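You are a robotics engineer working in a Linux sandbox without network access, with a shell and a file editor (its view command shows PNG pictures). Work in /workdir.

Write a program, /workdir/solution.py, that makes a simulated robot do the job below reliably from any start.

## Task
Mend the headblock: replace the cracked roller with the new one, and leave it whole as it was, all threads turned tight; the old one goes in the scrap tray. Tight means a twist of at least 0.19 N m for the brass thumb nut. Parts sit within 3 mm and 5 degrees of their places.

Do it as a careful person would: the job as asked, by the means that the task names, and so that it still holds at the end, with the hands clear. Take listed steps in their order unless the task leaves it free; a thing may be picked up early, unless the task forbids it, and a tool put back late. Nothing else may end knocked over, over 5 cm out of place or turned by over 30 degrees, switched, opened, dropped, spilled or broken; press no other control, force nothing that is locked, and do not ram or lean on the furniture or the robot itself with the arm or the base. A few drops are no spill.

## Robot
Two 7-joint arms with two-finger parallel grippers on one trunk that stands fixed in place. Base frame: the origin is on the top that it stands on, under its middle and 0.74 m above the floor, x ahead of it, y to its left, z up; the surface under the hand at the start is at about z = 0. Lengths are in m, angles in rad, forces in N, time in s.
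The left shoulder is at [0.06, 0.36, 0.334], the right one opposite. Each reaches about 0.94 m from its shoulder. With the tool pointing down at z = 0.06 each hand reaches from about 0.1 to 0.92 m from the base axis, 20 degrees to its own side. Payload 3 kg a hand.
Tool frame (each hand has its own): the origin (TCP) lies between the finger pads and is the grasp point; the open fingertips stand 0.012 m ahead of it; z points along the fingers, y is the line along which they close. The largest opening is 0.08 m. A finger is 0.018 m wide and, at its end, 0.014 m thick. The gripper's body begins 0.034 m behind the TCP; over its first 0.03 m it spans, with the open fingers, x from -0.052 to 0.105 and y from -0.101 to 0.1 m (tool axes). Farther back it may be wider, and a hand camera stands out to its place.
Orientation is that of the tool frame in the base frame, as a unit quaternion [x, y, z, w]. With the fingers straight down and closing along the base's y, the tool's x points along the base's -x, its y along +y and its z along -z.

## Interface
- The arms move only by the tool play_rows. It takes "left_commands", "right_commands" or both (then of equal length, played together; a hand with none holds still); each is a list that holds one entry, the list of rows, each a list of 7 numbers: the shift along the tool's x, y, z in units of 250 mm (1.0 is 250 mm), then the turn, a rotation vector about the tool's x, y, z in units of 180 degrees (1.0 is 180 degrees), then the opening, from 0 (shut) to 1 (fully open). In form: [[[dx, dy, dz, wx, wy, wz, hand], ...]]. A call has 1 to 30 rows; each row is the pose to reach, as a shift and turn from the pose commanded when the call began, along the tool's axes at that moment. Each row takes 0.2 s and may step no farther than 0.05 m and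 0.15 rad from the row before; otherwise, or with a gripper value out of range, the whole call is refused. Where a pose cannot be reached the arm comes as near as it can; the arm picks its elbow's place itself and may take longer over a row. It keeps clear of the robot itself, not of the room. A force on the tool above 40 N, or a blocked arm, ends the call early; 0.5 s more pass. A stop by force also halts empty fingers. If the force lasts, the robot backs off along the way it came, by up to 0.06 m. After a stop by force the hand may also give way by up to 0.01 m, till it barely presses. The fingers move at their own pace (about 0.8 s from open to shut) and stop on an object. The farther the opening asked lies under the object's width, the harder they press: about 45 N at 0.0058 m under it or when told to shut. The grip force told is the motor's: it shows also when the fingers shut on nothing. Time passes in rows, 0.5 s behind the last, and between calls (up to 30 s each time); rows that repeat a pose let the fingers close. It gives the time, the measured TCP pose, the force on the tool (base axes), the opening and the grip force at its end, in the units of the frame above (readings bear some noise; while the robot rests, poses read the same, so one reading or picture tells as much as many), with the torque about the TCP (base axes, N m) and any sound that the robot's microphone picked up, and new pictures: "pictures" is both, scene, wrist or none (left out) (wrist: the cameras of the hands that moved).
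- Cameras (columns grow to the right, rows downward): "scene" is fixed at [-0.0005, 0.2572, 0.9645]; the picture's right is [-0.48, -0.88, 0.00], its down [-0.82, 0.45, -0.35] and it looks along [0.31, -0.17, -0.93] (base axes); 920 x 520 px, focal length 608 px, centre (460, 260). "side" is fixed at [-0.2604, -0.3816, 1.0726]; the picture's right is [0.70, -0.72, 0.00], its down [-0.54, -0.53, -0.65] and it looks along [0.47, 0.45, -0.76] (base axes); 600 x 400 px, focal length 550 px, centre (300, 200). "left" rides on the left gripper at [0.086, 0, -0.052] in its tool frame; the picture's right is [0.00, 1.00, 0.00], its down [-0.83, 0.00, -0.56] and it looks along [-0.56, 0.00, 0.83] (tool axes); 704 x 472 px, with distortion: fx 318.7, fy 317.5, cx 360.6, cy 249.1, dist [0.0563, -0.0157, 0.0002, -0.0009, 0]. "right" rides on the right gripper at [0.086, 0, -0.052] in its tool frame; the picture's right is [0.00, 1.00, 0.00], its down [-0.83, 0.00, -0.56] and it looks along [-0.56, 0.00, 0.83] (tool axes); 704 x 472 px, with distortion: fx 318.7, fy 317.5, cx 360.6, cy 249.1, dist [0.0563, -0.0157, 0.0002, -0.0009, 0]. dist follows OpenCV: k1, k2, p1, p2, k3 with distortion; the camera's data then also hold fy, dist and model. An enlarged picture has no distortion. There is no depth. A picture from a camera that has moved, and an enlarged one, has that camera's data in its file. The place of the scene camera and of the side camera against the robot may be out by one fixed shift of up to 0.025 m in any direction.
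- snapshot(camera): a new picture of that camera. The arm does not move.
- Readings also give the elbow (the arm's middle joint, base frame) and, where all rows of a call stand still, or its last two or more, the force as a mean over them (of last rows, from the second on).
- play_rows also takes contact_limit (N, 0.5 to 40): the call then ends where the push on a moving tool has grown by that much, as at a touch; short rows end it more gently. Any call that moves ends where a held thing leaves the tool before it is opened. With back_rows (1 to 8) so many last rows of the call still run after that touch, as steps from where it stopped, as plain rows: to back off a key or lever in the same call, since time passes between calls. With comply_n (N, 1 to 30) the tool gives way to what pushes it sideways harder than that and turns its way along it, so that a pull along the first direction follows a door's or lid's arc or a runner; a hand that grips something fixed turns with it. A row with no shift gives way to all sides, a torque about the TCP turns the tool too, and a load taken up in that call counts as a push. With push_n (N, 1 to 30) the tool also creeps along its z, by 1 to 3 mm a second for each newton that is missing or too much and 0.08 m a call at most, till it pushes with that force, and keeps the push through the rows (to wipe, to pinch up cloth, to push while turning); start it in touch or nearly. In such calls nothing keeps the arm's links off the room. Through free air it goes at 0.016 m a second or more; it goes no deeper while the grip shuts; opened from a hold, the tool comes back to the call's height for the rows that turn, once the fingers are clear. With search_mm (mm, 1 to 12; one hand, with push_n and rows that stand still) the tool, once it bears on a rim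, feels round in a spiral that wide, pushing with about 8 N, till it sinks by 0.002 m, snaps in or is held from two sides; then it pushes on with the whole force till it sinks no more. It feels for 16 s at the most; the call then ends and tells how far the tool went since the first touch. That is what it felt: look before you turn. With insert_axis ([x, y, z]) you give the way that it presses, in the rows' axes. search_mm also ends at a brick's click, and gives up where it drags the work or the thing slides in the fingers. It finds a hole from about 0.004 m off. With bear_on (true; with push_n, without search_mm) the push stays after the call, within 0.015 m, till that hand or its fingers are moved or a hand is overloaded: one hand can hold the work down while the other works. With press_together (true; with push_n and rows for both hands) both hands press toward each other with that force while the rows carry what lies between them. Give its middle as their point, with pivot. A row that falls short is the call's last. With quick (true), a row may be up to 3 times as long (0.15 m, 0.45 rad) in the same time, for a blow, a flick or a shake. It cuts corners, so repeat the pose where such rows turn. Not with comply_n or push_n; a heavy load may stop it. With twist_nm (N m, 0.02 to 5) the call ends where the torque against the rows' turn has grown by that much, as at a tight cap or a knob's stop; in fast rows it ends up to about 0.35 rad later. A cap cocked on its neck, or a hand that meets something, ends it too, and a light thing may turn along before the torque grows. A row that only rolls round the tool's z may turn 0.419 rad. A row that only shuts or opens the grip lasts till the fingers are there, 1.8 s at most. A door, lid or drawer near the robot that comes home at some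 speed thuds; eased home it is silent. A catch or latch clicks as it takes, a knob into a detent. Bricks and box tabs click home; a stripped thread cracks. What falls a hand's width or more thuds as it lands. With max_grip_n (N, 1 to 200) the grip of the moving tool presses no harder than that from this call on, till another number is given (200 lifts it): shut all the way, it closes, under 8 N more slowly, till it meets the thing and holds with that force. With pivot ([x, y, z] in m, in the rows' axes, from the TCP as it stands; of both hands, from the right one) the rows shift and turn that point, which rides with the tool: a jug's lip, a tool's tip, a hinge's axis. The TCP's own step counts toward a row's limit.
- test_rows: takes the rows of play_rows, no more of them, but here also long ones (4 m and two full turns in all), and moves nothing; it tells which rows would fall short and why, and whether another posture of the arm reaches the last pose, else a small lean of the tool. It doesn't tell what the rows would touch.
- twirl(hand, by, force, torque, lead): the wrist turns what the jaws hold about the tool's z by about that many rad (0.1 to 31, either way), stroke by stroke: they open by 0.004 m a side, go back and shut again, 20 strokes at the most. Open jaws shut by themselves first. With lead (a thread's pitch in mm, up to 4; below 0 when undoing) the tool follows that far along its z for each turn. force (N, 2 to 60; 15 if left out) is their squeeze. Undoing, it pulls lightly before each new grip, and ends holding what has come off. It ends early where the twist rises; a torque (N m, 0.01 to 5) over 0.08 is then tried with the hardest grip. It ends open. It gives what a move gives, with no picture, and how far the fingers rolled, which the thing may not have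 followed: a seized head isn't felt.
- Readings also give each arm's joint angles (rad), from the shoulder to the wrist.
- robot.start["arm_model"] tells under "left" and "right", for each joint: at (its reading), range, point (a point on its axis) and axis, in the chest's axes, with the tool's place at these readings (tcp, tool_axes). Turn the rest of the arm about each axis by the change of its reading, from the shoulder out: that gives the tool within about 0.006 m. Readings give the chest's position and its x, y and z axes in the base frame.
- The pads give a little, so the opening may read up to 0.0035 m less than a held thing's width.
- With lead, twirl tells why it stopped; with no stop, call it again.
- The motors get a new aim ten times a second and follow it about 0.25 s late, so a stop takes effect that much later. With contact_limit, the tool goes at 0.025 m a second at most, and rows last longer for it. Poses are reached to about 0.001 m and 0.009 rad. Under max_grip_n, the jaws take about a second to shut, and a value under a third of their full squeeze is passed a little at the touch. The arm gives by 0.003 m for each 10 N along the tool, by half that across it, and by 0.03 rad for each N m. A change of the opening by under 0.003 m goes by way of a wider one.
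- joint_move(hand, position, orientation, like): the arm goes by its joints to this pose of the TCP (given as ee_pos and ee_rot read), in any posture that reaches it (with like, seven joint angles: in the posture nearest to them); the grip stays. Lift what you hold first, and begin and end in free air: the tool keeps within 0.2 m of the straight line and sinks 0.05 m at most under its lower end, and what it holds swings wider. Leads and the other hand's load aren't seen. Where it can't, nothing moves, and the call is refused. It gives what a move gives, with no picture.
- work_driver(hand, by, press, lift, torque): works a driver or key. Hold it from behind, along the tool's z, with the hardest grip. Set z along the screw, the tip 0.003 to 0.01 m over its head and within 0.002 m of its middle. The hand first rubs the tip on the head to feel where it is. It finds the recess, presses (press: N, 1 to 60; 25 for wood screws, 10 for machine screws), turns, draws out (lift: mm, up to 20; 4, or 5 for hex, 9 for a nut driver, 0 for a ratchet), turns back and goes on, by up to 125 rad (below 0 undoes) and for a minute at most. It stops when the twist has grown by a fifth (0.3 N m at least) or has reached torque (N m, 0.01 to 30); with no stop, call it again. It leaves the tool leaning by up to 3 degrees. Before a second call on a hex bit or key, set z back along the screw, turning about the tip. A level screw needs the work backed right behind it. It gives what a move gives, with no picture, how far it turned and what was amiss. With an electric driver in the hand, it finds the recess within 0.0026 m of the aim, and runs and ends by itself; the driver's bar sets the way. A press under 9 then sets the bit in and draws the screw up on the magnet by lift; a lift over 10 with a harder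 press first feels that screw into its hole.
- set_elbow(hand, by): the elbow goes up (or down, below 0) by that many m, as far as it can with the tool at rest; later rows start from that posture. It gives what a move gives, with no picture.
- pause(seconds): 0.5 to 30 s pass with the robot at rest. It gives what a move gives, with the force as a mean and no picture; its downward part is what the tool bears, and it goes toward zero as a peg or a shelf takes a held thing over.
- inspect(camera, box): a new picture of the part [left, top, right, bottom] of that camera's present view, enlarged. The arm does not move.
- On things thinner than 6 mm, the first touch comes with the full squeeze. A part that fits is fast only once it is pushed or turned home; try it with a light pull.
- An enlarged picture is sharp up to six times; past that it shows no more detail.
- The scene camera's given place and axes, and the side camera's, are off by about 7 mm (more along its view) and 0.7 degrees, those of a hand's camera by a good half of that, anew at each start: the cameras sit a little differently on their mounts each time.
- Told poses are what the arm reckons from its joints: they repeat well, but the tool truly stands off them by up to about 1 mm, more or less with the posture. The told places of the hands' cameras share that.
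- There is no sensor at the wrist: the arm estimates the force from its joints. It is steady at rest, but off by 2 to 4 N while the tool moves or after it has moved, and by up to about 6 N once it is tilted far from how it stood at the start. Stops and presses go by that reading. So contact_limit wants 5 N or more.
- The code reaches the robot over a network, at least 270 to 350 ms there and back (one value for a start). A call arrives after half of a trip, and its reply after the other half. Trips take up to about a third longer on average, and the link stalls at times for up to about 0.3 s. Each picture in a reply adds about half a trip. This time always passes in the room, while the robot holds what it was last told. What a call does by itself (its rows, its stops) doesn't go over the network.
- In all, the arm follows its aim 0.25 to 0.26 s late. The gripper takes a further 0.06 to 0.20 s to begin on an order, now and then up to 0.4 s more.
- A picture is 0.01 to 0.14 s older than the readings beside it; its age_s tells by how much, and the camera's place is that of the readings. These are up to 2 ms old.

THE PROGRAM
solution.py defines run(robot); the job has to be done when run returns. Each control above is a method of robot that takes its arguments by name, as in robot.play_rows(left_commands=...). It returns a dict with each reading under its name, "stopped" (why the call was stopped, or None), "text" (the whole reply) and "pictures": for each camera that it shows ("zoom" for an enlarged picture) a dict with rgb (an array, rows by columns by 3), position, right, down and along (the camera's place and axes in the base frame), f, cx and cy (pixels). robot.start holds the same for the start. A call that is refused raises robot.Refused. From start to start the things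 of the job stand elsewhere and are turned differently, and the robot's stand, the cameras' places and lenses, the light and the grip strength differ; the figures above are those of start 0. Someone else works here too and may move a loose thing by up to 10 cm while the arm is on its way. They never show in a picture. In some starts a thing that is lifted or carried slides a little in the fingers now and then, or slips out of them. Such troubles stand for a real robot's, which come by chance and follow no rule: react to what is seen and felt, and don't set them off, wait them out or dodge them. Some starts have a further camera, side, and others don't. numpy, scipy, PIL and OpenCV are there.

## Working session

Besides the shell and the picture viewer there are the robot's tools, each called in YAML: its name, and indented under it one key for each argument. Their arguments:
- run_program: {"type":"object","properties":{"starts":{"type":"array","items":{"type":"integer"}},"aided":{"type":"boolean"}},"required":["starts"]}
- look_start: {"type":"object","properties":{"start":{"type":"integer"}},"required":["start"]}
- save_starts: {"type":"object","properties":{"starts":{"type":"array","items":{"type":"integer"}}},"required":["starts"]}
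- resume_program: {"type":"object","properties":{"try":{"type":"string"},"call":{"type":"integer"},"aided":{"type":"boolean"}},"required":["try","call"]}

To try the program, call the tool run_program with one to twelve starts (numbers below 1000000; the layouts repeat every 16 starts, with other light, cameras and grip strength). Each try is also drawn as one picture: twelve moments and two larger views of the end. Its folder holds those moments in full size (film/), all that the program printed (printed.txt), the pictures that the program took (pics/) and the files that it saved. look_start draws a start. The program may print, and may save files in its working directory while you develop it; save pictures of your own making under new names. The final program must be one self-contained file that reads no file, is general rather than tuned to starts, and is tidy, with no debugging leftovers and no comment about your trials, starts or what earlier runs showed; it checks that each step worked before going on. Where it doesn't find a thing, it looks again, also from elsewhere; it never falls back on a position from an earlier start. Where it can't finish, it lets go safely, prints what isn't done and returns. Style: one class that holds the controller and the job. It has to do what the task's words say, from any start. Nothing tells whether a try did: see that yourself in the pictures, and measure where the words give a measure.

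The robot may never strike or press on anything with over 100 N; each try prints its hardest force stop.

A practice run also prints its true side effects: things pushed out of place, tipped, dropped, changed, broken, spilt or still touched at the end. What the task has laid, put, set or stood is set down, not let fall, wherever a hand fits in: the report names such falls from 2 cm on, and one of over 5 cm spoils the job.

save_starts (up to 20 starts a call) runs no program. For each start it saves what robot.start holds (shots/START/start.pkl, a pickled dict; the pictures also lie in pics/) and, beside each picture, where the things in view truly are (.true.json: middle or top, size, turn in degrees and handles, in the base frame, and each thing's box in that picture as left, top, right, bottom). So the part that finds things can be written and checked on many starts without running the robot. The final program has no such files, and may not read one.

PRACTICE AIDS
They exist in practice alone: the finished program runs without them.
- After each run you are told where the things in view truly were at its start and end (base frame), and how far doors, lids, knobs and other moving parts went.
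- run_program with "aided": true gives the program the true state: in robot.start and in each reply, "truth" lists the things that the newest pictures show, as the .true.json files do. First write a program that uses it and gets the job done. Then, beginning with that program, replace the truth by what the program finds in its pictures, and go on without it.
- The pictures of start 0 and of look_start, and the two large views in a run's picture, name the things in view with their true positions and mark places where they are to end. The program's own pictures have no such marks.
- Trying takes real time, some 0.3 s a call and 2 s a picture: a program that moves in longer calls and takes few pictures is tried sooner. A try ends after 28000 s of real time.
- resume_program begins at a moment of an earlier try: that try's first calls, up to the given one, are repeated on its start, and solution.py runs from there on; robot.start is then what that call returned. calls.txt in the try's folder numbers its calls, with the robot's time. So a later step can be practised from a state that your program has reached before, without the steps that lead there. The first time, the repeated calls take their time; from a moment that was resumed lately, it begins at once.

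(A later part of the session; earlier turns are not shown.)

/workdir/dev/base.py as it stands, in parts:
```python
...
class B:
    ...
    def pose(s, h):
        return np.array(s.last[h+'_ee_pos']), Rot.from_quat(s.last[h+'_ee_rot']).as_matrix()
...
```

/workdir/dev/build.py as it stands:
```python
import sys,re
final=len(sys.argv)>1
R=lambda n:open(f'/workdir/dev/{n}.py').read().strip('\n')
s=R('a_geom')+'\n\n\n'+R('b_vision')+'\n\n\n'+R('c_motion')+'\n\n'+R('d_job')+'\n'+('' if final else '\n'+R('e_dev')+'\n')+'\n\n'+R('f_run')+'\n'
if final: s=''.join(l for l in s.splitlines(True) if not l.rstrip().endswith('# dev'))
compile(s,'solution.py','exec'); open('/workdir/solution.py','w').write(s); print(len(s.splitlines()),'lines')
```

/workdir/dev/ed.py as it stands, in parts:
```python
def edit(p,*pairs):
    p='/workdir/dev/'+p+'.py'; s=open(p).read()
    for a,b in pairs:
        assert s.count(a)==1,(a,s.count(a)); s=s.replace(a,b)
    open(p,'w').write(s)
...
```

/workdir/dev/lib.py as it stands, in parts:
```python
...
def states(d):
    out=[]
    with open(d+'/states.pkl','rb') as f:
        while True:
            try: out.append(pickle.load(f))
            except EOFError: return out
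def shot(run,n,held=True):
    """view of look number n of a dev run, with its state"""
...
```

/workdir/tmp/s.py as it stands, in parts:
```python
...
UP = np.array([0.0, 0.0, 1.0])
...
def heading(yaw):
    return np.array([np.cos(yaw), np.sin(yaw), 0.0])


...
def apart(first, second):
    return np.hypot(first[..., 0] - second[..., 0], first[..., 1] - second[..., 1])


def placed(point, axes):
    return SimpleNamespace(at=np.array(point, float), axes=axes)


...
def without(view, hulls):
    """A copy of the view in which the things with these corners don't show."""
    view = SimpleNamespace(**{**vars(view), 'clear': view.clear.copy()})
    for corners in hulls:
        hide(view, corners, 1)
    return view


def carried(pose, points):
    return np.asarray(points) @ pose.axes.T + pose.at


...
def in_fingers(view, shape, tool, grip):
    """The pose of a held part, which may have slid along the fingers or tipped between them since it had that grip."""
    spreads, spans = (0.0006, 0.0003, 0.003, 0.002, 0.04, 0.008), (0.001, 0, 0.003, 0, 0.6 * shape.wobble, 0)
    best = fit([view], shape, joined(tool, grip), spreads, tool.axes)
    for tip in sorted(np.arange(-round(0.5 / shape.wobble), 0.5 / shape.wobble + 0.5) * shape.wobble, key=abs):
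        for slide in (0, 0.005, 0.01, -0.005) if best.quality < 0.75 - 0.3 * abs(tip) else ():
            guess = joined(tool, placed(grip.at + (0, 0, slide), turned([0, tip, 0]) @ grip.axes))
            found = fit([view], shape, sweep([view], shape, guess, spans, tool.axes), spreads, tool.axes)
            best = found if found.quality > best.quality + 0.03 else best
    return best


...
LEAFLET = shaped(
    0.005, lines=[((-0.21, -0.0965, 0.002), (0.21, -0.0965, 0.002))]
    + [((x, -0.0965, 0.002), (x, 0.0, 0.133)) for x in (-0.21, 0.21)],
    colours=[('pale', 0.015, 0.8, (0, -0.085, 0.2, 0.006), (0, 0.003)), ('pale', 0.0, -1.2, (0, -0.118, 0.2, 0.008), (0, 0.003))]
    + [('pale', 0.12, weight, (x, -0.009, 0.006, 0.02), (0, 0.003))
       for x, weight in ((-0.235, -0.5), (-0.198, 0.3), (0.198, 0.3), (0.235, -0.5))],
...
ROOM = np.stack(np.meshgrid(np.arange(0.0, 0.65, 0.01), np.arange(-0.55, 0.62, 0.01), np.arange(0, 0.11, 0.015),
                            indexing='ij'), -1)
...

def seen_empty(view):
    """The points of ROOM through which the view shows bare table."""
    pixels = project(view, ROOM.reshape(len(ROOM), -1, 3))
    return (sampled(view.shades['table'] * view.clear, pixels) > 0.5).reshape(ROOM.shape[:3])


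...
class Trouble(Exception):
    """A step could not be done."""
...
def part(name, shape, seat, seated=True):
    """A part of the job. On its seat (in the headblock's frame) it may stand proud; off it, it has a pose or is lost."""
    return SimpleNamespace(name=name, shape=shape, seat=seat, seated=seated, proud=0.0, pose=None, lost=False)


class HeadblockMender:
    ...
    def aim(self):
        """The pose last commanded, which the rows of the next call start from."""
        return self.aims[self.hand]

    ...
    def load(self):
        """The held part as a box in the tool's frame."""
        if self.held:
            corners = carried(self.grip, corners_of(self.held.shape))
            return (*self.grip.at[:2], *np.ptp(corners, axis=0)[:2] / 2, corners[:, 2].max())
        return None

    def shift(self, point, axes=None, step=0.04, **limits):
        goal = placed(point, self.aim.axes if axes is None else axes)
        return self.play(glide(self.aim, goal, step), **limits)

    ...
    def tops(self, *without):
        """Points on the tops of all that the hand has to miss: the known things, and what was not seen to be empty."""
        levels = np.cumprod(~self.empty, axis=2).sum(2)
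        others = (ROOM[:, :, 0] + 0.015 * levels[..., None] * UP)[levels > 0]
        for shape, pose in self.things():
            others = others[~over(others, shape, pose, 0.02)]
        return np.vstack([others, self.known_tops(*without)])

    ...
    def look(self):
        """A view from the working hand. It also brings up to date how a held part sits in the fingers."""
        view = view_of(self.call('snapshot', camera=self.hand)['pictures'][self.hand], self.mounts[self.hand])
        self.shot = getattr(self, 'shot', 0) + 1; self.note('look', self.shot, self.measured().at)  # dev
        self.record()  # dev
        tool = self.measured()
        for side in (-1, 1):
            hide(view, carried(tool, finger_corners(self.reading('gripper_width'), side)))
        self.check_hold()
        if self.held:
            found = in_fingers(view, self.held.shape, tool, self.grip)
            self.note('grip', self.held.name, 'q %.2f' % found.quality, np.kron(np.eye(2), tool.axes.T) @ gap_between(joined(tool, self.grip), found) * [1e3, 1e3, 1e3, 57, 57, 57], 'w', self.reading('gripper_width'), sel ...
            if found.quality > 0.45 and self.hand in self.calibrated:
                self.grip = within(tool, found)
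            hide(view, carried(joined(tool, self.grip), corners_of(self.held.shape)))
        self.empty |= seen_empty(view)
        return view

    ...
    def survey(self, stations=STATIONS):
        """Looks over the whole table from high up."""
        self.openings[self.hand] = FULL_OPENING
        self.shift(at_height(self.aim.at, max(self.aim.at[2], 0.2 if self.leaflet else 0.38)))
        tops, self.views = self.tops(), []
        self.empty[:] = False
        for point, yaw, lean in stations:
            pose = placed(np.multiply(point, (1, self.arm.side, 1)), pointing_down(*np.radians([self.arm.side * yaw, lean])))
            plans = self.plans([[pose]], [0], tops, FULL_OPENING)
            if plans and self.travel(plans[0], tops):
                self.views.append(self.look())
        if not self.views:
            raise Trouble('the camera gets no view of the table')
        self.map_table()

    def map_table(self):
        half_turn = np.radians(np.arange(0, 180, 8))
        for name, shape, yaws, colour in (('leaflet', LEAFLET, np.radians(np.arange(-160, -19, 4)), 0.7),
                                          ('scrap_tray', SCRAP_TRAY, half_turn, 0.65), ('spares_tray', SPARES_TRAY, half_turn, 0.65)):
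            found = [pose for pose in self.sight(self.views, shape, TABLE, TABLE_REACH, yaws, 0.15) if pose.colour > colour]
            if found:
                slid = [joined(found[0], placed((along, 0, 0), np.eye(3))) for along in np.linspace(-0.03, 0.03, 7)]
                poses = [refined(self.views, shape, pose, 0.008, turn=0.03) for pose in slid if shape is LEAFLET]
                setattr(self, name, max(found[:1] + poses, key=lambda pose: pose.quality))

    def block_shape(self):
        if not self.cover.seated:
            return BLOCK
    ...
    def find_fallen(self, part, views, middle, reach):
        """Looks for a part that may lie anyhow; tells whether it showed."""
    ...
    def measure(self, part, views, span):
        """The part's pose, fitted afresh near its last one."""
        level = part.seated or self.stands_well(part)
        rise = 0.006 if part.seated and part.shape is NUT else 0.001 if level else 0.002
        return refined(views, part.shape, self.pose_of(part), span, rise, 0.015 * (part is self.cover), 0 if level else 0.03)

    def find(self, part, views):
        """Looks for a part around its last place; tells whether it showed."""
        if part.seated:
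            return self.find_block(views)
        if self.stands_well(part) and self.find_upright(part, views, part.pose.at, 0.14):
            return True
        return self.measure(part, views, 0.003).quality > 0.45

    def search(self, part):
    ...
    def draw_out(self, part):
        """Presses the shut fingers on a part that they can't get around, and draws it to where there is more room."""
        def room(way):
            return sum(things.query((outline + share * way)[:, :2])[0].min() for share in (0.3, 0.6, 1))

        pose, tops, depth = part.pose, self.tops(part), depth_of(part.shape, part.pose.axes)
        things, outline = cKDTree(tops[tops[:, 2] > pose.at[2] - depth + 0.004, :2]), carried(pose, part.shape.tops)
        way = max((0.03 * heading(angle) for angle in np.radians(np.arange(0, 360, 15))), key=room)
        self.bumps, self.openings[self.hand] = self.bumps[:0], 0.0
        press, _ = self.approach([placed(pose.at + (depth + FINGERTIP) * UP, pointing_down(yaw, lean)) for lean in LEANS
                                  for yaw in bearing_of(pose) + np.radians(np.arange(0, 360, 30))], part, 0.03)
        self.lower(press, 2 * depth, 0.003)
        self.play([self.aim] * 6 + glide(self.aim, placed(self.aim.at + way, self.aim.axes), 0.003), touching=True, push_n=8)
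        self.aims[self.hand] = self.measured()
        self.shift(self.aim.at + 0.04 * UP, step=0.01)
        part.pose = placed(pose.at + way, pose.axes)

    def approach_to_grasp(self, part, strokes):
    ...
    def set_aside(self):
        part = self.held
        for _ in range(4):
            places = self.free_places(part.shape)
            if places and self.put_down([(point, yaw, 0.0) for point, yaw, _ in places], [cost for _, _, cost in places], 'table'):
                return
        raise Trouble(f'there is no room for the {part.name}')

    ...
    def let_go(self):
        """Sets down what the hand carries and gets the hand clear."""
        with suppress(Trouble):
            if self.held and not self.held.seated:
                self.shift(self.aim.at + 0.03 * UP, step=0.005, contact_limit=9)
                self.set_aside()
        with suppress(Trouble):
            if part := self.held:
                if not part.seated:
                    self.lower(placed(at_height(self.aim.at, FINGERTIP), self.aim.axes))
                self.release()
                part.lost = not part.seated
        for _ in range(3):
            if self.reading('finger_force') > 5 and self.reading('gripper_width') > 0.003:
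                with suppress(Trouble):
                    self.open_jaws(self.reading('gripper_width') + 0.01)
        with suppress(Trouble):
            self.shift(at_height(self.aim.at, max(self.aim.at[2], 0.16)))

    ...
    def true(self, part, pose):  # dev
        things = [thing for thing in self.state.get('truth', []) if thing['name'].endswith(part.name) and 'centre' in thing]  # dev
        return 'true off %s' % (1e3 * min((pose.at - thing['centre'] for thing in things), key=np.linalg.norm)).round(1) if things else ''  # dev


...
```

View /workdir/tmp/a.png

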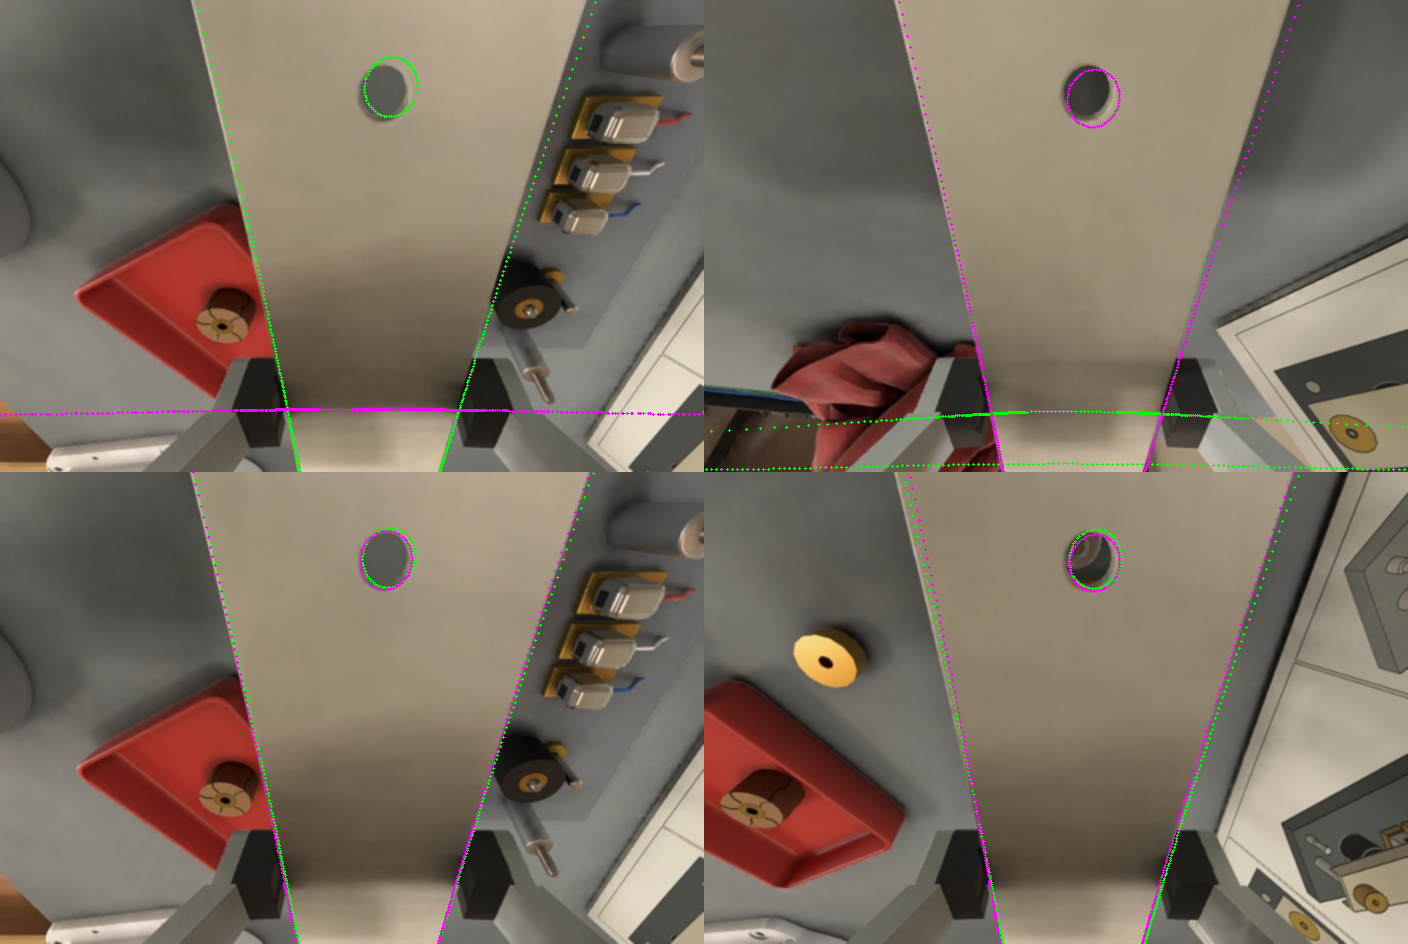

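```bash
cd /workdir && cat > tmp/e.py <<'EOF'
import sys; sys.path.insert(0,'dev'); from ed import *
edit('b_vision',
("""    for tip in sorted(np.arange(-round(0.5 / shape.wobble), 0.5 / shape.wobble + 0.5) * shape.wobble, key=abs):
""","""    steps = min(round(0.5 / shape.wobble), 4)
    for tip in sorted(np.arange(-steps, steps + 1) * shape.wobble, key=abs):
"""),
('''def seen_empty(view):
    """The points of ROOM through which the view shows bare table."""
''','''def seen_empty(view, leaflet):
    """The points of ROOM through which the view shows bare table. The leaflet's paper can look like it."""
    view = without(view, [carried(leaflet, LEAFLET.tops)] if leaflet else [])
'''))
edit('d_job',
("        self.empty |= seen_empty(view)\n","        self.empty |= seen_empty(view, self.leaflet)\n"),
("""        tops, self.views = self.tops(), []
        self.empty[:] = False
""","""        tops, self.views = self.tops(), []
"""),
("""key=lambda pose: pose.quality))

    def block_shape""","""key=lambda pose: pose.quality))
        self.empty = np.any([seen_empty(view, self.leaflet) for view in self.views], axis=0)

    def block_shape"""),
("""        return self.measure(part, views, 0.003).quality > 0.45
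""","""        return self.measure(part, views, 0.003).quality > 0.45 or self.find_fallen(part, views, part.pose.at, 0.04)
"""),
("""        part.pose = placed(pose.at + way, pose.axes)
""","""        part.pose = placed(pose.at + way / 2, pose.axes)
"""),
("way = max((0.03 * heading(angle)","way = max((0.036 * heading(angle)"),
("""                self.shift(self.aim.at + 0.03 * UP, step=0.005, contact_limit=9)
                self.set_aside()
""","""                self.shift(self.aim.at + 0.03 * UP, step=0.005, contact_limit=9)
                self.empty[apart(ROOM[:, :, 0], self.aim.at) < 0.05, :2] = False
                self.set_aside()
"""),
('''"""Sets down what the hand carries and gets the hand clear."""''','''"""Sets down what the hand carries, away from where the trouble arose, and gets the hand clear."""'''),
)
EOF
python3 tmp/e.py && python3 dev/build.py && python3 dev/undef.py; grep -n "map_table" dev/*.py
```

```text
1836 lines
undefined set()
no attr {'__dict__'}
unused methods {'mend', '__init__'}
unused {'run'}
dev/d_job.py:106:        self.map_table()
dev/d_job.py:108:    def map_table(self):
dev/d_job.py:244:        self.map_table()
```

```bash
cd /workdir && cat > tmp/e.py <<'EOF'
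import sys; sys.path.insert(0,'dev'); from ed import *
edit('d_job',
("""key=lambda pose: pose.quality))
        self.empty = np.any([seen_empty(view, self.leaflet) for view in self.views], axis=0)
""","""key=lambda pose: pose.quality))
"""),
("""            raise Trouble('the camera gets no view of the table')
        self.map_table()
""","""            raise Trouble('the camera gets no view of the table')
        self.map_table()
        self.empty = np.any([seen_empty(view, self.leaflet) for view in self.views], axis=0)
"""))
EOF
python3 tmp/e.py && python3 dev/build.py && cat > tmp/p.py <<'EOF'
exec(open('/workdir/dev/off.py').read())
# how often is the tile block carved away, old rule vs new, over recent runs
import os,re
for run in sorted(os.listdir('runs')):
    if not re.match(r'04[248]_',run): continue
    lay=int(run.split('start')[1])%16
    T=json.load(open(glob.glob(f'shots/{lay}/pics/*scene.true.json')[0])) if False else None
    S={}
    for s in states('runs/'+run): S.setdefault(s['shot'],s)
    leaf=S[10]['leaflet']
    tile={0:(.51,.46)}
    things=[]
    for f in glob.glob(f'shots/{lay}/**/*.true.json',recursive=True):
        d=json.load(open(f)); things+= d if isinstance(d,list) else d.get('things',[])
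    t=[t for t in things if 'tile' in t['name']]
    if not t: print(run,'no tile'); continue
    c=np.array(t[0].get('centre',t[0].get('middle')))
    sel=(np.abs(ROOM[...,0]-c[0])<0.02)&(np.abs(ROOM[...,1]-c[1])<0.02)&(ROOM[...,2]<0.07)
    out=[]
    for n in sorted(S)[:45]:
        if n==0: continue
        try: v=shot(run,n)
        except Exception as e: continue
        a=seen_empty(v,None)[sel].mean()
        if a>0.05: out.append((n,round(a,2),round(seen_empty(v,leaf)[sel].mean(),2)))
    print(run,c,t[0].get('size'),out,flush=True)
EOF
timeout 500 python3 tmp/p.py
```

```text
1836 lines
042_start208 [0.51  0.46  0.048] [0.045, 0.045, 0.095] []
042_start209 [0.56  0.46  0.048] [0.045, 0.045, 0.095] [(6, np.float64(0.22), np.float64(0.0)), (20, np.float64(0.24), np.float64(0.0)), (23, np.float64(0.19), np.float64(0.0))]
042_start210 [0.56  0.46  0.048] [0.045, 0.045, 0.095] []
042_start211 [0.56  0.36  0.048] [0.045, 0.045, 0.095] []
042_start212 [0.56  0.36  0.048] [0.045, 0.045, 0.095] []
042_start213 [0.56  0.46  0.048] [0.045, 0.045, 0.095] [(3, np.float64(0.09), np.float64(0.0)), (10, np.float64(0.31), np.float64(0.0)), (11, np.float64(0.25), np.float64(0.0)), (15, np.float64(0.3), np.float64(0.0))]
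042_start214 [0.56  0.41  0.048] [0.045, 0.045, 0.095] []
042_start215 [0.56  0.46  0.048] [0.045, 0.045, 0.095] []
044_start216 [0.56  0.46  0.048] [0.045, 0.045, 0.095] []
044_start217 [0.56  0.36  0.048] [0.045, 0.045, 0.095] []
044_start218 [0.51  0.41  0.048] [0.045, 0.045, 0.095] [(3, np.float64(0.5), np.float64(0.0))]
044_start219 [0.56  0.41  0.048] [0.045, 0.045, 0.095] [(6, np.float64(0.06), np.float64(0.0))]
044_start220 [0.56  0.46  0.048] [0.045, 0.045, 0.095] [(3, np.float64(0.25), np.float64(0.0)), (15, np.float64(0.44), np.float64(0.0)), (41, np.float64(0.51), np.float64(0.0))]
044_start221 [0.56  0.26  0.048] [0.045, 0.045, 0.095] [(1, np.float64(0.09), np.float64(0.0)), (3, np.float64(0.06), np.float64(0.0)), (7, np.float64(0.06), np.float64(0.0)), (31, np.float64(0.12), np.float64(0.0))]
044_start230 [0.56  0.41  0.048] [0.045, 0.045, 0.095] []
044_start231 [0.56  0.46  0.048] [0.045, 0.045, 0.095] []
048_start222 [0.56  0.46  0.048] [0.045, 0.045, 0.095] []
048_start223 [0.51  0.46  0.048] [0.045, 0.045, 0.095] []
048_start224 [0.51  0.46  0.048] [0.045, 0.045, 0.095] []
048_start225 [0.56  0.46  0.048] [0.045, 0.045, 0.095] [(6, np.float64(0.12), np.float64(0.0)), (20, np.float64(0.1), np.float64(0.0)), (23, np.float64(0.09), np.float64(0.0)), (29, np.float64(0.11), np.float64(0.0)), (41, np.float64(0.11), np.float64(0.0))]
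048_start226 [0.56  0.46  0.048] [0.045, 0.045, 0.095] [(4, np.float64(0.06), np.float64(0.06)), (6, np.float64(0.1), np.float64(0.0)), (23, np.float64(0.09), np.float64(0.0))]
048_start227 [0.56  0.36  0.048] [0.045, 0.045, 0.095] []
048_start228 [0.56  0.36  0.048] [0.045, 0.045, 0.095] [(15, np.float64(0.1), np.float64(0.1))]
048_start229 [0.56  0.46  0.048] [0.045, 0.045, 0.095] [(15, np.float64(0.06), np.float64(0.0))]
```

```bash
cd /workdir && python3 dev/build.py
```

```text
1836 lines
```

run_program:
  starts: [232,233,234,235,236,237,243,246]

```text
start 232: the program ran to its end; ended at 812 s after 307 calls; force stops 0; side effects: none; picture: runs/049_start232/film.png
truly, at the start (base frame, m): headblock middle [0.211, 0.114, 0.035], turned -103.0 degrees; new roller middle [0.362, 0.259, 0.01], turned 106.0 degrees; head cover middle [0.211, 0.114, 0.053], turned -103.0 degrees; brass thumb nut middle [0.229, 0.19, 0.065], turned -103.0 degrees; brass thumb nut middle [0.193, 0.038, 0.065], turned -103.0 degrees; cracked roller middle [0.191, 0.082, 0.034], turned -103.0 degrees; scrap tray top [0.29, -0.085, 0.004], turned -99.0 degrees; headblock leaflet middle [0.557, 0.076, 0.133], turned -100.0 degrees; green tour shirt middle [0.343, 0.591, 0.032], its own corners (two of the hem, then the upper outer ends) [[0.264, 0.587, 0.001], [0.336, 0.595, 0.001], [0.392, 0.493, 0.001], [0.288, 0.668, 0.001]], the middle of its top edge [0.427, 0.569, 0.005], 20% lying open; green tile block middle [0.56, 0.46, 0.048], turned 89.0 degrees; step one key middle [0.443, 0.789, 0.123], slid to -0.0 (shut 0.0, open 0.003); step two key middle [0.485, 0.789, 0.123], slid to -0.0 (shut 0.0, open 0.003); step three key middle [0.527, 0.789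, 0.123], slid to -0.0 (shut 0.0, open 0.003); step four key middle [0.569, 0.789, 0.123], slid to -0.0 (shut 0.0, open 0.003); step five key middle [0.611, 0.789, 0.123], slid to -0.0 (shut 0.0, open 0.003); step six key middle [0.653, 0.789, 0.123], slid to -0.0 (shut 0.0, open 0.003)
truly, at the end (base frame, m): headblock middle [0.212, 0.112, 0.035], turned -104.0 degrees; new roller middle [0.192, 0.08, 0.034], turned 25.0 degrees; head cover middle [0.212, 0.112, 0.052], turned -104.0 degrees; brass thumb nut middle [0.231, 0.188, 0.065], turned -96.0 degrees; brass thumb nut middle [0.193, 0.036, 0.065], turned -140.0 degrees; cracked roller middle [0.29, -0.083, 0.014], turned -25.0 degrees; scrap tray top [0.29, -0.085, 0.004], turned -99.0 degrees; scrap tray middle [0.29, -0.085, 0.014], turned -99.0 degrees; headblock leaflet middle [0.557, 0.076, 0.133], turned -100.0 degrees; red tour shirt middle [0.337, -0.369, 0.032], its own corners (two of the hem, then the upper outer ends) [[0.416, -0.365, 0.001], [0.344, -0.373, 0.001], [0.288, -0.271, 0.001], [0.392, -0.446, 0.001]], the middle of its top edge [0.253, -0.347, 0.005], 20% lying open; green tile block middle [0.56, 0.46, 0.048], turned 89.0 degrees; red pedal lead middle [0.305, -0.491, -0.009]; step four key middle [0.569, 0.789, 0.123], slid to -0.0 (shut 0.0, open 0.003)
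truly, parts that move: step one key slides from 0 (shut) to 3 (open) mm: -0 at the start, -0 to -0 on the way, -0 at the end; step two key slides from 0 (shut) to 3 (open) mm: -0 at the start, -0 to -0 on the way, -0 at the end; step three key slides from 0 (shut) to 3 (open) mm: -0 at the start, -0 to -0 on the way, -0 at the end; step four key slides from 0 (shut) to 3 (open) mm: -0 at the start, -0 to -0 on the way, -0 at the end; step five key slides from 0 (shut) to 3 (open) mm: -0 at the start, -0 to -0 on the way, -0 at the end; step six key slides from 0 (shut) to 3 (open) mm: -0 at the start, -0 to -0 on the way, -0 at the end
The headblock is mended.

start 233: the program ran to its end; ended at 1056 s after 435 calls; force stops 0; side effects: none; picture: runs/049_start233/film.png
truly, at the start (base frame, m): headblock middle [0.164, 0.01, 0.035], turned -73.0 degrees; new roller middle [0.145, 0.182, 0.01], turned -7.0 degrees; head cover middle [0.164, 0.01, 0.053], turned -73.0 degrees; brass thumb nut middle [0.141, 0.085, 0.065], turned -73.0 degrees; brass thumb nut middle [0.186, -0.064, 0.065], turned -73.0 degrees; cracked roller middle [0.162, -0.028, 0.034], turned -73.0 degrees; scrap tray top [0.325, -0.205, 0.004], turned -84.0 degrees; headblock leaflet middle [0.547, -0.083, 0.133], turned -78.0 degrees; green tile block middle [0.56, 0.36, 0.048], turned 89.0 degrees; scrap tray middle [0.325, -0.205, 0.014], turned -84.0 degrees; green spares tray middle [0.295, 0.221, 0.006], turned -93.0 degrees; green tour shirt middle [0.343, 0.491, 0.032], its own corners (two of the hem, then the upper outer ends) [[0.264, 0.487, 0.001], [0.336, 0.495, 0.001], [0.392, 0.393, 0.001], [0.288, 0.568, 0.001]], the middle of its top edge [0.427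, 0.469, 0.005], 20% lying open; red tour shirt middle [0.337, -0.469, 0.032], its own corners (two of the hem, then the upper outer ends) [[0.416, -0.465, 0.001], [0.344, -0.473, 0.001], [0.288, -0.371, 0.001], [0.392, -0.546, 0.001]], the middle of its top edge [0.253, -0.447, 0.005], 20% lying open
truly, at the end (base frame, m): headblock middle [0.163, 0.01, 0.035], turned -74.0 degrees; new roller middle [0.161, -0.028, 0.034], turned 25.0 degrees; head cover middle [0.162, 0.01, 0.052], turned -75.0 degrees; brass thumb nut middle [0.142, 0.085, 0.065], turned 98.0 degrees; brass thumb nut middle [0.184, -0.065, 0.065], turned -99.0 degrees; cracked roller middle [0.327, -0.206, 0.014], turned -85.0 degrees; scrap tray top [0.325, -0.206, 0.004], turned -84.0 degrees; scrap tray middle [0.325, -0.206, 0.014], turned -84.0 degrees; headblock leaflet middle [0.547, -0.083, 0.133], turned -78.0 degrees; red tour shirt middle [0.337, -0.469, 0.032], its own corners (two of the hem, then the upper outer ends) [[0.416, -0.465, 0.001], [0.344, -0.473, 0.001], [0.288, -0.371, 0.001], [0.392, -0.546, 0.001]], the middle of its top edge [0.253, -0.447, 0.005], 20% lying open; red pedal lead middle [0.305, -0.591, -0.009]; yellow pedal lead middle [0.305, -0.607, -0.009]
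truly, parts that move: step one key slides from 0 (shut) to 3 (open) mm: -0 at the start, -0 to -0 on the way, -0 at the end
The headblock is mended.

start 234: the program ran to its end; ended at 983 s after 415 calls; force stops 0; side effects: none; picture: runs/049_start234/film.png
truly, at the start (base frame, m): headblock middle [0.215, 0.032, 0.035], turned -118.0 degrees; new roller middle [0.262, 0.188, 0.01], turned 5.0 degrees; head cover middle [0.215, 0.032, 0.053], turned -118.0 degrees; brass thumb nut middle [0.252, 0.101, 0.065], turned -118.0 degrees; brass thumb nut middle [0.179, -0.037, 0.065], turned -118.0 degrees; scrap tray top [0.283, -0.187, 0.004], turned -76.0 degrees; headblock leaflet middle [0.459, 0.142, 0.133], turned -80.0 degrees; green tile block middle [0.51, 0.41, 0.048], turned 89.0 degrees; scrap tray middle [0.283, -0.187, 0.014], turned -76.0 degrees; green spares tray middle [0.23, 0.307, 0.006], turned -108.0 degrees
truly, at the end (base frame, m): headblock middle [0.217, 0.033, 0.035], turned -119.0 degrees; new roller middle [0.189, 0.007, 0.034], turned -161.0 degrees; head cover middle [0.218, 0.033, 0.052], turned -119.0 degrees; brass thumb nut middle [0.255, 0.101, 0.065], turned 134.0 degrees; brass thumb nut middle [0.18, -0.036, 0.065], turned -109.0 degrees; cracked roller middle [0.284, -0.189, 0.014], turned -100.0 degrees; scrap tray top [0.283, -0.187, 0.004], turned -76.0 degrees; scrap tray middle [0.283, -0.187, 0.014], turned -76.0 degrees; red tour shirt middle [0.287, -0.419, 0.032], its own corners (two of the hem, then the upper outer ends) [[0.366, -0.415, 0.001], [0.294, -0.423, 0.001], [0.238, -0.321, 0.001], [0.342, -0.496, 0.001]], the middle of its top edge [0.203, -0.397, 0.005], 20%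 lying open; headblock leaflet middle [0.459, 0.142, 0.133], turned -80.0 degrees; red pedal lead middle [0.255, -0.541, -0.009]; yellow pedal lead middle [0.255, -0.557, -0.009]; green pedal lead middle [0.255, -0.573, -0.009]; blue pedal lead middle [0.255, -0.59, -0.009]
truly, parts that move: step five key slides from 0 (shut) to 3 (open) mm: -0 at the start, -0 to -0 on the way, -0 at the end; step six key slides from 0 (shut) to 3 (open) mm: -0 at the start, -0 to -0 on the way, -0 at the end; step four key slides from 0 (shut) to 3 (open) mm: -0 at the start, -0 to -0 on the way, -0 at the end; step seven key slides from 0 (shut) to 3 (open) mm: -0 at the start, -0 to -0 on the way, -0 at the end; step three key slides from 0 (shut) to 3 (open) mm: -0 at the start, -0 to -0 on the way, -0 at the end; step eight key slides from 0 (shut) to 3 (open) mm: -0 at the start, -0 to -0 on the way, -0 at the end; step two key slides from 0 (shut) to 3 (open) mm: -0 at the start, -0 to -0 on the way, -0 at the end
The headblock is mended.

start 235: the program ran to its end; ended at 913 s after 355 calls; force stops 0; side effects: none; picture: runs/049_start235/film.png
truly, at the start (base frame, m): headblock middle [0.258, 0.101, 0.035], turned -130.0 degrees; new roller middle [0.236, 0.308, 0.014], turned -112.0 degrees; head cover middle [0.258, 0.101, 0.053], turned -130.0 degrees; brass thumb nut middle [0.308, 0.16, 0.065], turned -130.0 degrees; brass thumb nut middle [0.208, 0.041, 0.065], turned -130.0 degrees; cracked roller middle [0.226, 0.081, 0.034], turned -130.0 degrees; scrap tray top [0.254, -0.142, 0.004], turned -103.0 degrees; headblock leaflet middle [0.556, 0.144, 0.133], turned -76.0 degrees; green tile block middle [0.56, 0.41, 0.048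], turned 89.0 degrees; step three key middle [0.527, 0.739, 0.123], slid to -0.0 (shut 0.0, open 0.003); step two key middle [0.485, 0.739, 0.123], slid to -0.0 (shut 0.0, open 0.003); step four key middle [0.569, 0.739, 0.123], slid to -0.0 (shut 0.0, open 0.003); step one key middle [0.443, 0.739, 0.123], slid to -0.0 (shut 0.0, open 0.003); step five key middle [0.611, 0.739, 0.123], slid to -0.0 (shut 0.0, open 0.003); green tour shirt middle [0.343, 0.541, 0.032], its own corners (two of the hem, then the upper outer ends) [[0.264, 0.537, 0.001], [0.336, 0.545, 0.001], [0.392, 0.443, 0.001], [0.288, 0.618, 0.001]], the middle of its top edge [0.427, 0.519, 0.005], 20% lying open; step six key middle [0.653, 0.739, 0.123], slid to -0.0 (shut 0.0, open 0.003)
truly, at the end (base frame, m): headblock middle [0.26, 0.099, 0.035], turned -130.0 degrees; new roller middle [0.228, 0.079, 0.034], turned 172.0 degrees; head cover middle [0.261, 0.099, 0.052], turned -130.0 degrees; brass thumb nut middle [0.31, 0.158, 0.065], turned -169.0 degrees; brass thumb nut middle [0.21, 0.039, 0.065], turned -159.0 degrees; cracked roller middle [0.253, -0.143, 0.014], turned 156.0 degrees; scrap tray top [0.254, -0.142, 0.004], turned -103.0 degrees; scrap tray middle [0.254, -0.142, 0.014], turned -103.0 degrees; red tour shirt middle [0.337, -0.419, 0.032], its own corners (two of the hem, then the upper outer ends) [[0.416, -0.415, 0.001], [0.344, -0.423, 0.001], [0.288, -0.321, 0.001], [0.392, -0.496, 0.001]], the middle of its top edge [0.253, -0.397, 0.005], 20% lying open; headblock leaflet middle [0.556, 0.144, 0.133], turned -76.0 degrees; step four key middle [0.569, 0.739, 0.123], slid to -0.0 (shut 0.0, open 0.003); step five key middle [0.611, 0.739, 0.123], slid to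 -0.0 (shut 0.0, open 0.003); step three key middle [0.527, 0.739, 0.123], slid to -0.0 (shut 0.0, open 0.003); step six key middle [0.653, 0.739, 0.123], slid to -0.0 (shut 0.0, open 0.003); step two key middle [0.485, 0.739, 0.123], slid to -0.0 (shut 0.0, open 0.003); step seven key middle [0.695, 0.739, 0.123], slid to -0.0 (shut 0.0, open 0.003)
truly, parts that move: step three key slides from 0 (shut) to 3 (open) mm: -0 at the start, -0 to -0 on the way, -0 at the end; step two key slides from 0 (shut) to 3 (open) mm: -0 at the start, -0 to -0 on the way, -0 at the end; step four key slides from 0 (shut) to 3 (open) mm: -0 at the start, -0 to -0 on the way, -0 at the end; step one key slides from 0 (shut) to 3 (open) mm: -0 at the start, -0 to -0 on the way, -0 at the end; step five key slides from 0 (shut) to 3 (open) mm: -0 at the start, -0 to -0 on the way, -0 at the end; step six key slides from 0 (shut) to 3 (open) mm: -0 at the start, -0 to -0 on the way, -0 at the end; step seven key slides from 0 (shut) to 3 (open) mm: -0 at the start, -0 to -0 on the way, -0 at the end
put the cover on: the cover slipped out of the fingers.
The headblock is mended.

start 236: the program ran to its end; ended at 825 s after 304 calls; force stops 0; side effects: none; picture: runs/049_start236/film.png
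truly, at the start (base frame, m): headblock middle [0.25, 0.123, 0.035], turned -80.0 degrees; new roller middle [0.367, 0.246, 0.01], turned -110.0 degrees; head cover middle [0.25, 0.123, 0.053], turned -80.0 degrees; brass thumb nut middle [0.237, 0.2, 0.065], turned -80.0 degrees; brass thumb nut middle [0.263, 0.046, 0.065], turned -80.0 degrees; cracked roller middle [0.244, 0.085, 0.034], turned -80.0 degrees; scrap tray top [0.282, -0.089, 0.004], turned -108.0 degrees; headblock leaflet middle [0.542, 0.154, 0.133], turned -88.0 degrees; green tile block middle [0.56, 0.46, 0.048], turned 89.0 degrees; scrap tray middle [0.282, -0.089, 0.014], turned -108.0 degrees; green tour shirt middle [0.343, 0.591, 0.032], its own corners (two of the hem, then the upper outer ends) [[0.264, 0.587, 0.001], [0.336, 0.595, 0.001], [0.392, 0.493, 0.001], [0.288, 0.668, 0.001]], the middle of its top edge [0.427, 0.569, 0.005], 20% lying open; step three key middle [0.527, 0.789, 0.123], slid to -0.0 (shut 0.0, open 0.003); step two key middle [0.485, 0.789, 0.123], slid to -0.0 (shut 0.0, open 0.003); step four key middle [0.569, 0.789, 0.123], slid to -0.0 (shut 0.0, open 0.003); step one key middle [0.443, 0.789, 0.123], slid to -0.0 (shut 0.0, open 0.003); green spares tray middle [0.272, 0.324, 0.006], turned -90.0 degrees
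truly, at the end (base frame, m): headblock middle [0.249, 0.124, 0.035], turned -80.0 degrees; new roller middle [0.244, 0.086, 0.034], turned -145.0 degrees; head cover middle [0.249, 0.124, 0.052], turned -80.0 degrees; brass thumb nut middle [0.235, 0.2, 0.065], turned 180.0 degrees; brass thumb nut middle [0.262, 0.047, 0.065], turned -71.0 degrees; cracked roller middle [0.281, -0.088, 0.014], turned -86.0 degrees; scrap tray top [0.282, -0.089, 0.004], turned -108.0 degrees; scrap tray middle [0.282, -0.089, 0.014], turned -108.0 degrees; red tour shirt middle [0.337, -0.369, 0.032], its own corners (two of the hem, then the upper outer ends) [[0.416, -0.365, 0.001], [0.344, -0.373, 0.001], [0.288, -0.271, 0.001], [0.392, -0.446, 0.001]], the middle of its top edge [0.253, -0.347, 0.005], 20% lying open; headblock leaflet middle [0.542, 0.154, 0.133], turned -88.0 degrees; green tile block middle [0.56, 0.46, 0.048], turned 89.0 degrees; green spares tray middle [0.272, 0.324, 0.006], turned -90.0 degrees; red pedal lead middle [0.305, -0.491, -0.009]; step four key middle [0.569, 0.789, 0.123], slid to -0.0 (shut 0.0, open 0.003)
truly, parts that move: step three key slides from 0 (shut) to 3 (open) mm: -0 at the start, -0 to -0 on the way, -0 at the end; step two key slides from 0 (shut) to 3 (open) mm: -0 at the start, -0 to -0 on the way, -0 at the end; step four key slides from 0 (shut) to 3 (open) mm: -0 at the start, -0 to -0 on the way, -0 at the end; step one key slides from 0 (shut) to 3 (open) mm: -0 at the start, -0 to -0 on the way, -0 at the end
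The headblock is mended.

start 237: the program ran to its end; ended at 943 s after 624 calls; force stops 0; side effects: none; picture: runs/049_start237/film.png
truly, at the start (base frame, m): headblock middle [0.303, -0.039, 0.035], turned -137.0 degrees; new roller middle [0.124, 0.157, 0.01], turned 144.0 degrees; head cover middle [0.303, -0.039, 0.053], turned -137.0 degrees; brass thumb nut middle [0.361, 0.014, 0.065], turned -137.0 degrees; brass thumb nut middle [0.246, -0.092, 0.065], turned -137.0 degrees; cracked roller middle [0.268, -0.054, 0.034], turned -137.0 degrees; scrap tray top [0.296, -0.313, 0.004], turned -116.0 degrees; headblock leaflet middle [0.543, -0.022, 0.133], turned -86.0 degrees; green tile block middle [0.56, 0.26, 0.048], turned 89.0 degrees; scrap tray middle [0.296, -0.313, 0.014], turned -116.0 degrees; red tour shirt middle [0.337, -0.569, 0.032], its own corners (two of the hem, then the upper outer ends) [[0.416, -0.565, 0.001], [0.344, -0.573, 0.001], [0.288, -0.471, 0.001], [0.392, -0.646, 0.001]], the middle of its top edge [0.253, -0.547, 0.005], 20% lying open; green spares tray middle [0.32, 0.171, 0.006], turned -77.0 degrees
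truly, at the end (base frame, m): headblock middle [0.303, -0.039, 0.035], turned -137.0 degrees; new roller middle [0.085, 0.238, 0.01], turned 149.0 degrees; head cover middle [0.18, 0.049, 0.006], turned -120.0 degrees; brass thumb nut middle [0.36, -0.191, 0.007], turned -67.0 degrees; brass thumb nut middle [0.421, -0.33, 0.007], turned -172.0 degrees; cracked roller middle [0.295, -0.312, 0.014], turned -115.0 degrees; scrap tray top [0.296, -0.313, 0.004], turned -116.0 degrees; plectrum tin middle [0.14, 0.3, 0.008], turned -87.0 degrees; green spares tray middle [0.32, 0.171, 0.006], turned -77.0 degrees; green tour shirt middle [0.343, 0.391, 0.032], its own corners (two of the hem, then the upper outer ends) [[0.264, 0.387, 0.001], [0.336, 0.395, 0.001], [0.392, 0.293, 0.001], [0.288, 0.468, 0.001]], the middle of its top edge [0.427, 0.369, 0.005], 20% lying open; fourth d synthesiser key middle [0.134, 0.581, 0.123], turned to -0.0 degrees (shut 0.0, open 4.0); third f synthesiser key middle [0.015, 0.589, 0.124], turned to -0.0 degrees (shut 0.0, open 4.0); fourth e synthesiser key middle [0.158, 0.589, 0.124], turned to -0.0 degrees (shut 0.0, open 4.0); third d synthesiser key middle [-0.031, 0.581, 0.123], turned to -0.0 degrees (shut 0.0, open 4.0); third e synthesiser key middle [-0.006, 0.589, 0.124], turned to -0.0 degrees (shut 0.0, open 4.0); fourth f synthesiser key middle [0.179, 0.589, 0.124], turned to -0.0 degrees (shut 0.0, open 4.0)
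truly, parts that move: step five key slides from 0 (shut) to 3 (open) mm: -0 at the start, -0 to -0 on the way, -0 at the end; step four key slides from 0 (shut) to 3 (open) mm: -0 at the start, -0 to -0 on the way, -0 at the end; step three key slides from 0 (shut) to 3 (open) mm: -0 at the start, -0 to -0 on the way, -0 at the end; step two key slides from 0 (shut) to 3 (open) mm: -0 at the start, -0 to -0 on the way, -0 at the end; step one key slides from 0 (shut) to 3 (open) mm: -0 at the start, -0 to -0 on the way, -0 at the end; drum machine run key slides from 0 (shut) to 3 (open) mm: -0 at the start, -0 to -0 on the way, -0 at the end; third a synthesiser key turns from 0 (shut) to 4 (open) degrees: -0 at the start, -0 to -0 on the way, -0 at the end; third g synthesiser key turns from 0 (shut) to 4 (open) degrees: -0 at the start, -0 to -0 on the way, -0 at the end
put the new roller on: the arm finds no way to the new roller.
put the new roller on: the arm finds no way to the new roller.
put the new roller on: the arm finds no way to the new roller.
put the new roller on: the arm finds no way to the new roller.
put the new roller on: the arm finds no way to the new roller.
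put the new roller on: the arm finds no way to the new roller.
put the new roller on: the arm finds no way to the new roller.
put the new roller on: the arm finds no way to the new roller.
Not done: put the new roller on; put the cover on; do up the first nut; do up the second nut; see that the cracked roller is still in the tray

start 243: the program ran to its end; ended at 884 s after 335 calls; force stops 1, the hardest at 40 N; side effects: none; picture: runs/049_start243/film.png
truly, at the start (base frame, m): headblock middle [0.236, 0.025, 0.035], turned -87.0 degrees; new roller middle [0.066, 0.143, 0.01], turned 16.0 degrees; head cover middle [0.236, 0.025, 0.053], turned -87.0 degrees; brass thumb nut middle [0.232, 0.103, 0.065], turned -87.0 degrees; brass thumb nut middle [0.241, -0.053, 0.065], turned -87.0 degrees; cracked roller middle [0.226, -0.011, 0.034], turned -87.0 degrees; scrap tray top [0.236, -0.183, 0.004], turned -84.0 degrees; green tile block middle [0.56, 0.36, 0.048], turned 89.0 degrees; headblock leaflet middle [0.482, -0.008, 0.133], turned -79.0 degrees; red tour shirt middle [0.337, -0.469, 0.032], its own corners (two of the hem, then the upper outer ends) [[0.416, -0.465, 0.001], [0.344, -0.473, 0.001], [0.288, -0.371, 0.001], [0.392, -0.546, 0.001]], the middle of its top edge [0.253, -0.447, 0.005], 20% lying open; green tour shirt middle [0.343, 0.491, 0.032], its own corners (two of the hem, then the upper outer ends) [[0.264, 0.487, 0.001], [0.336, 0.495, 0.001], [0.392, 0.393, 0.001], [0.288, 0.568, 0.001]], the middle of its top edge [0.427, 0.469, 0.005], 20% lying open; scrap tray middle [0.236, -0.183, 0.014], turned -84.0 degrees; green spares tray middle [0.27, 0.26, 0.006], turned -90.0 degrees; red pedal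 plug middle [0.593, -0.59, -0.005], turned 92.0 degrees
truly, at the end (base frame, m): headblock middle [0.236, 0.025, 0.035], turned -87.0 degrees; new roller middle [0.226, -0.011, 0.034], turned 25.0 degrees; head cover middle [0.236, 0.026, 0.052], turned -87.0 degrees; brass thumb nut middle [0.232, 0.103, 0.065], turned -19.0 degrees; brass thumb nut middle [0.241, -0.053, 0.065], turned -146.0 degrees; cracked roller middle [0.238, -0.184, 0.014], turned -85.0 degrees; scrap tray top [0.237, -0.183, 0.004], turned -84.0 degrees; scrap tray middle [0.237, -0.183, 0.014], turned -84.0 degrees; headblock leaflet middle [0.48, -0.094, 0.133], turned -78.0 degrees; red tour shirt middle [0.337, -0.469, 0.032], its own corners (two of the hem, then the upper outer ends) [[0.416, -0.465, 0.001], [0.344, -0.473, 0.001], [0.288, -0.371, 0.001], [0.392, -0.546, 0.001]], the middle of its top edge [0.253, -0.447, 0.005], 20% lying open
truly, parts that move: fifth c synthesiser key turns from 0 (shut) to 4 (open) degrees: -0 at the start, -0 to -0 on the way, -0 at the end; fourth b synthesiser key turns from 0 (shut) to 4 (open) degrees: -0 at the start, -0 to -0 on the way, -0 at the end; fourth a synthesiser key turns from 0 (shut) to 4 (open) degrees: -0 at the start, -0 to -0 on the way, -0 at the end; fourth g synthesiser key turns from 0 (shut) to 4 (open) degrees: -0 at the start, -0 to -0 on the way, -0 at the end; fourth f synthesiser key turns from 0 (shut) to 4 (open) degrees: -0 at the start, -0 to -0 on the way, -0 at the end
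The headblock is mended.

start 246: the program ran to its end; ended at 988 s after 383 calls; force stops 0; side effects: none; picture: runs/049_start246/film.png
truly, at the start (base frame, m): headblock middle [0.165, 0.107, 0.035], turned -70.0 degrees; new roller middle [0.288, 0.086, 0.01], turned 168.0 degrees; head cover middle [0.165, 0.107, 0.053], turned -70.0 degrees; brass thumb nut middle [0.138, 0.18, 0.065], turned -70.0 degrees; brass thumb nut middle [0.191, 0.033, 0.065], turned -70.0 degrees; cracked roller middle [0.166, 0.069, 0.034], turned -70.0 degrees; scrap tray top [0.285, -0.171, 0.004], turned -78.0 degrees; headblock leaflet middle [0.533, 0.051, 0.133], turned -110.0 degrees; green tile block middle [0.56, 0.41, 0.048], turned 89.0 degrees; step two key middle [0.485, 0.739, 0.123], slid to -0.0 (shut 0.0, open 0.003); step one key middle [0.443, 0.739, 0.123], slid to -0.0 (shut 0.0, open 0.003); step three key middle [0.527, 0.739, 0.123], slid to -0.0 (shut 0.0, open 0.003); green tour shirt middle [0.343, 0.541, 0.032], its own corners (two of the hem, then the upper outer ends) [[0.264, 0.537, 0.001], [0.336, 0.545, 0.001], [0.392, 0.443, 0.001], [0.288, 0.618, 0.001]], the middle of its top edge [0.427, 0.519, 0.005], 20% lying open; step four key middle [0.569, 0.739, 0.123], slid to -0.0 (shut 0.0, open 0.003); step five key middle [0.611, 0.739, 0.123], slid to -0.0 (shut 0.0, open 0.003); step six key middle [0.653, 0.739, 0.123], slid to -0.0 (shut 0.0, open 0.003)
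truly, at the end (base frame, m): headblock middle [0.165, 0.102, 0.035], turned -70.0 degrees; new roller middle [0.166, 0.065, 0.034], turned 89.0 degrees; head cover middle [0.165, 0.103, 0.052], turned -70.0 degrees; brass thumb nut middle [0.138, 0.176, 0.065], turned 137.0 degrees; brass thumb nut middle [0.191, 0.029, 0.065], turned -84.0 degrees; cracked roller middle [0.288, -0.168, 0.014], turned -55.0 degrees; scrap tray top [0.285, -0.171, 0.004], turned -78.0 degrees; scrap tray middle [0.285, -0.171, 0.014], turned -78.0 degrees; red tour shirt middle [0.337, -0.419, 0.032], its own corners (two of the hem, then the upper outer ends) [[0.416, -0.415, 0.001], [0.344, -0.423, 0.001], [0.288, -0.321, 0.001], [0.392, -0.496, 0.001]], the middle of its top edge [0.253, -0.397, 0.005], 20% lying open; headblock leaflet middle [0.533, 0.051, 0.133], turned -110.0 degrees; step four key middle [0.569, 0.739, 0.123], slid to -0.0 (shut 0.0, open 0.003); step five key middle [0.611, 0.739, 0.123], slid to -0.0 (shut 0.0, open 0.003); step three key middle [0.527, 0.739, 0.123], slid to -0.0 (shut 0.0, open 0.003); step six key middle [0.653, 0.739, 0.123], slid to -0.0 (shut 0.0, open 0.003); step two key middle [0.485, 0.739, 0.123], slid to -0.0 (shut 0.0, open 0.003); step seven key middle [0.695, 0.739, 0.123], slid to -0.0 (shut 0.0, open 0.003)
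truly, parts that move: step two key slides from 0 (shut) to 3 (open) mm: -0 at the start, -0 to -0 on the way, -0 at the end; step one key slides from 0 (shut) to 3 (open) mm: -0 at the start, -0 to -0 on the way, -0 at the end; step three key slides from 0 (shut) to 3 (open) mm: -0 at the start, -0 to -0 on the way, -0 at the end; step four key slides from 0 (shut) to 3 (open) mm: -0 at the start, -0 to -0 on the way, -0 at the end; step five key slides from 0 (shut) to 3 (open) mm: -0 at the start, -0 to -0 on the way, -0 at the end; step six key slides from 0 (shut) to 3 (open) mm: -0 at the start, -0 to -0 on the way, -0 at the end; step seven key slides from 0 (shut) to 3 (open) mm: -0 at the start, -0 to -0 on the way, -0 at the end
The headblock is mended.
```

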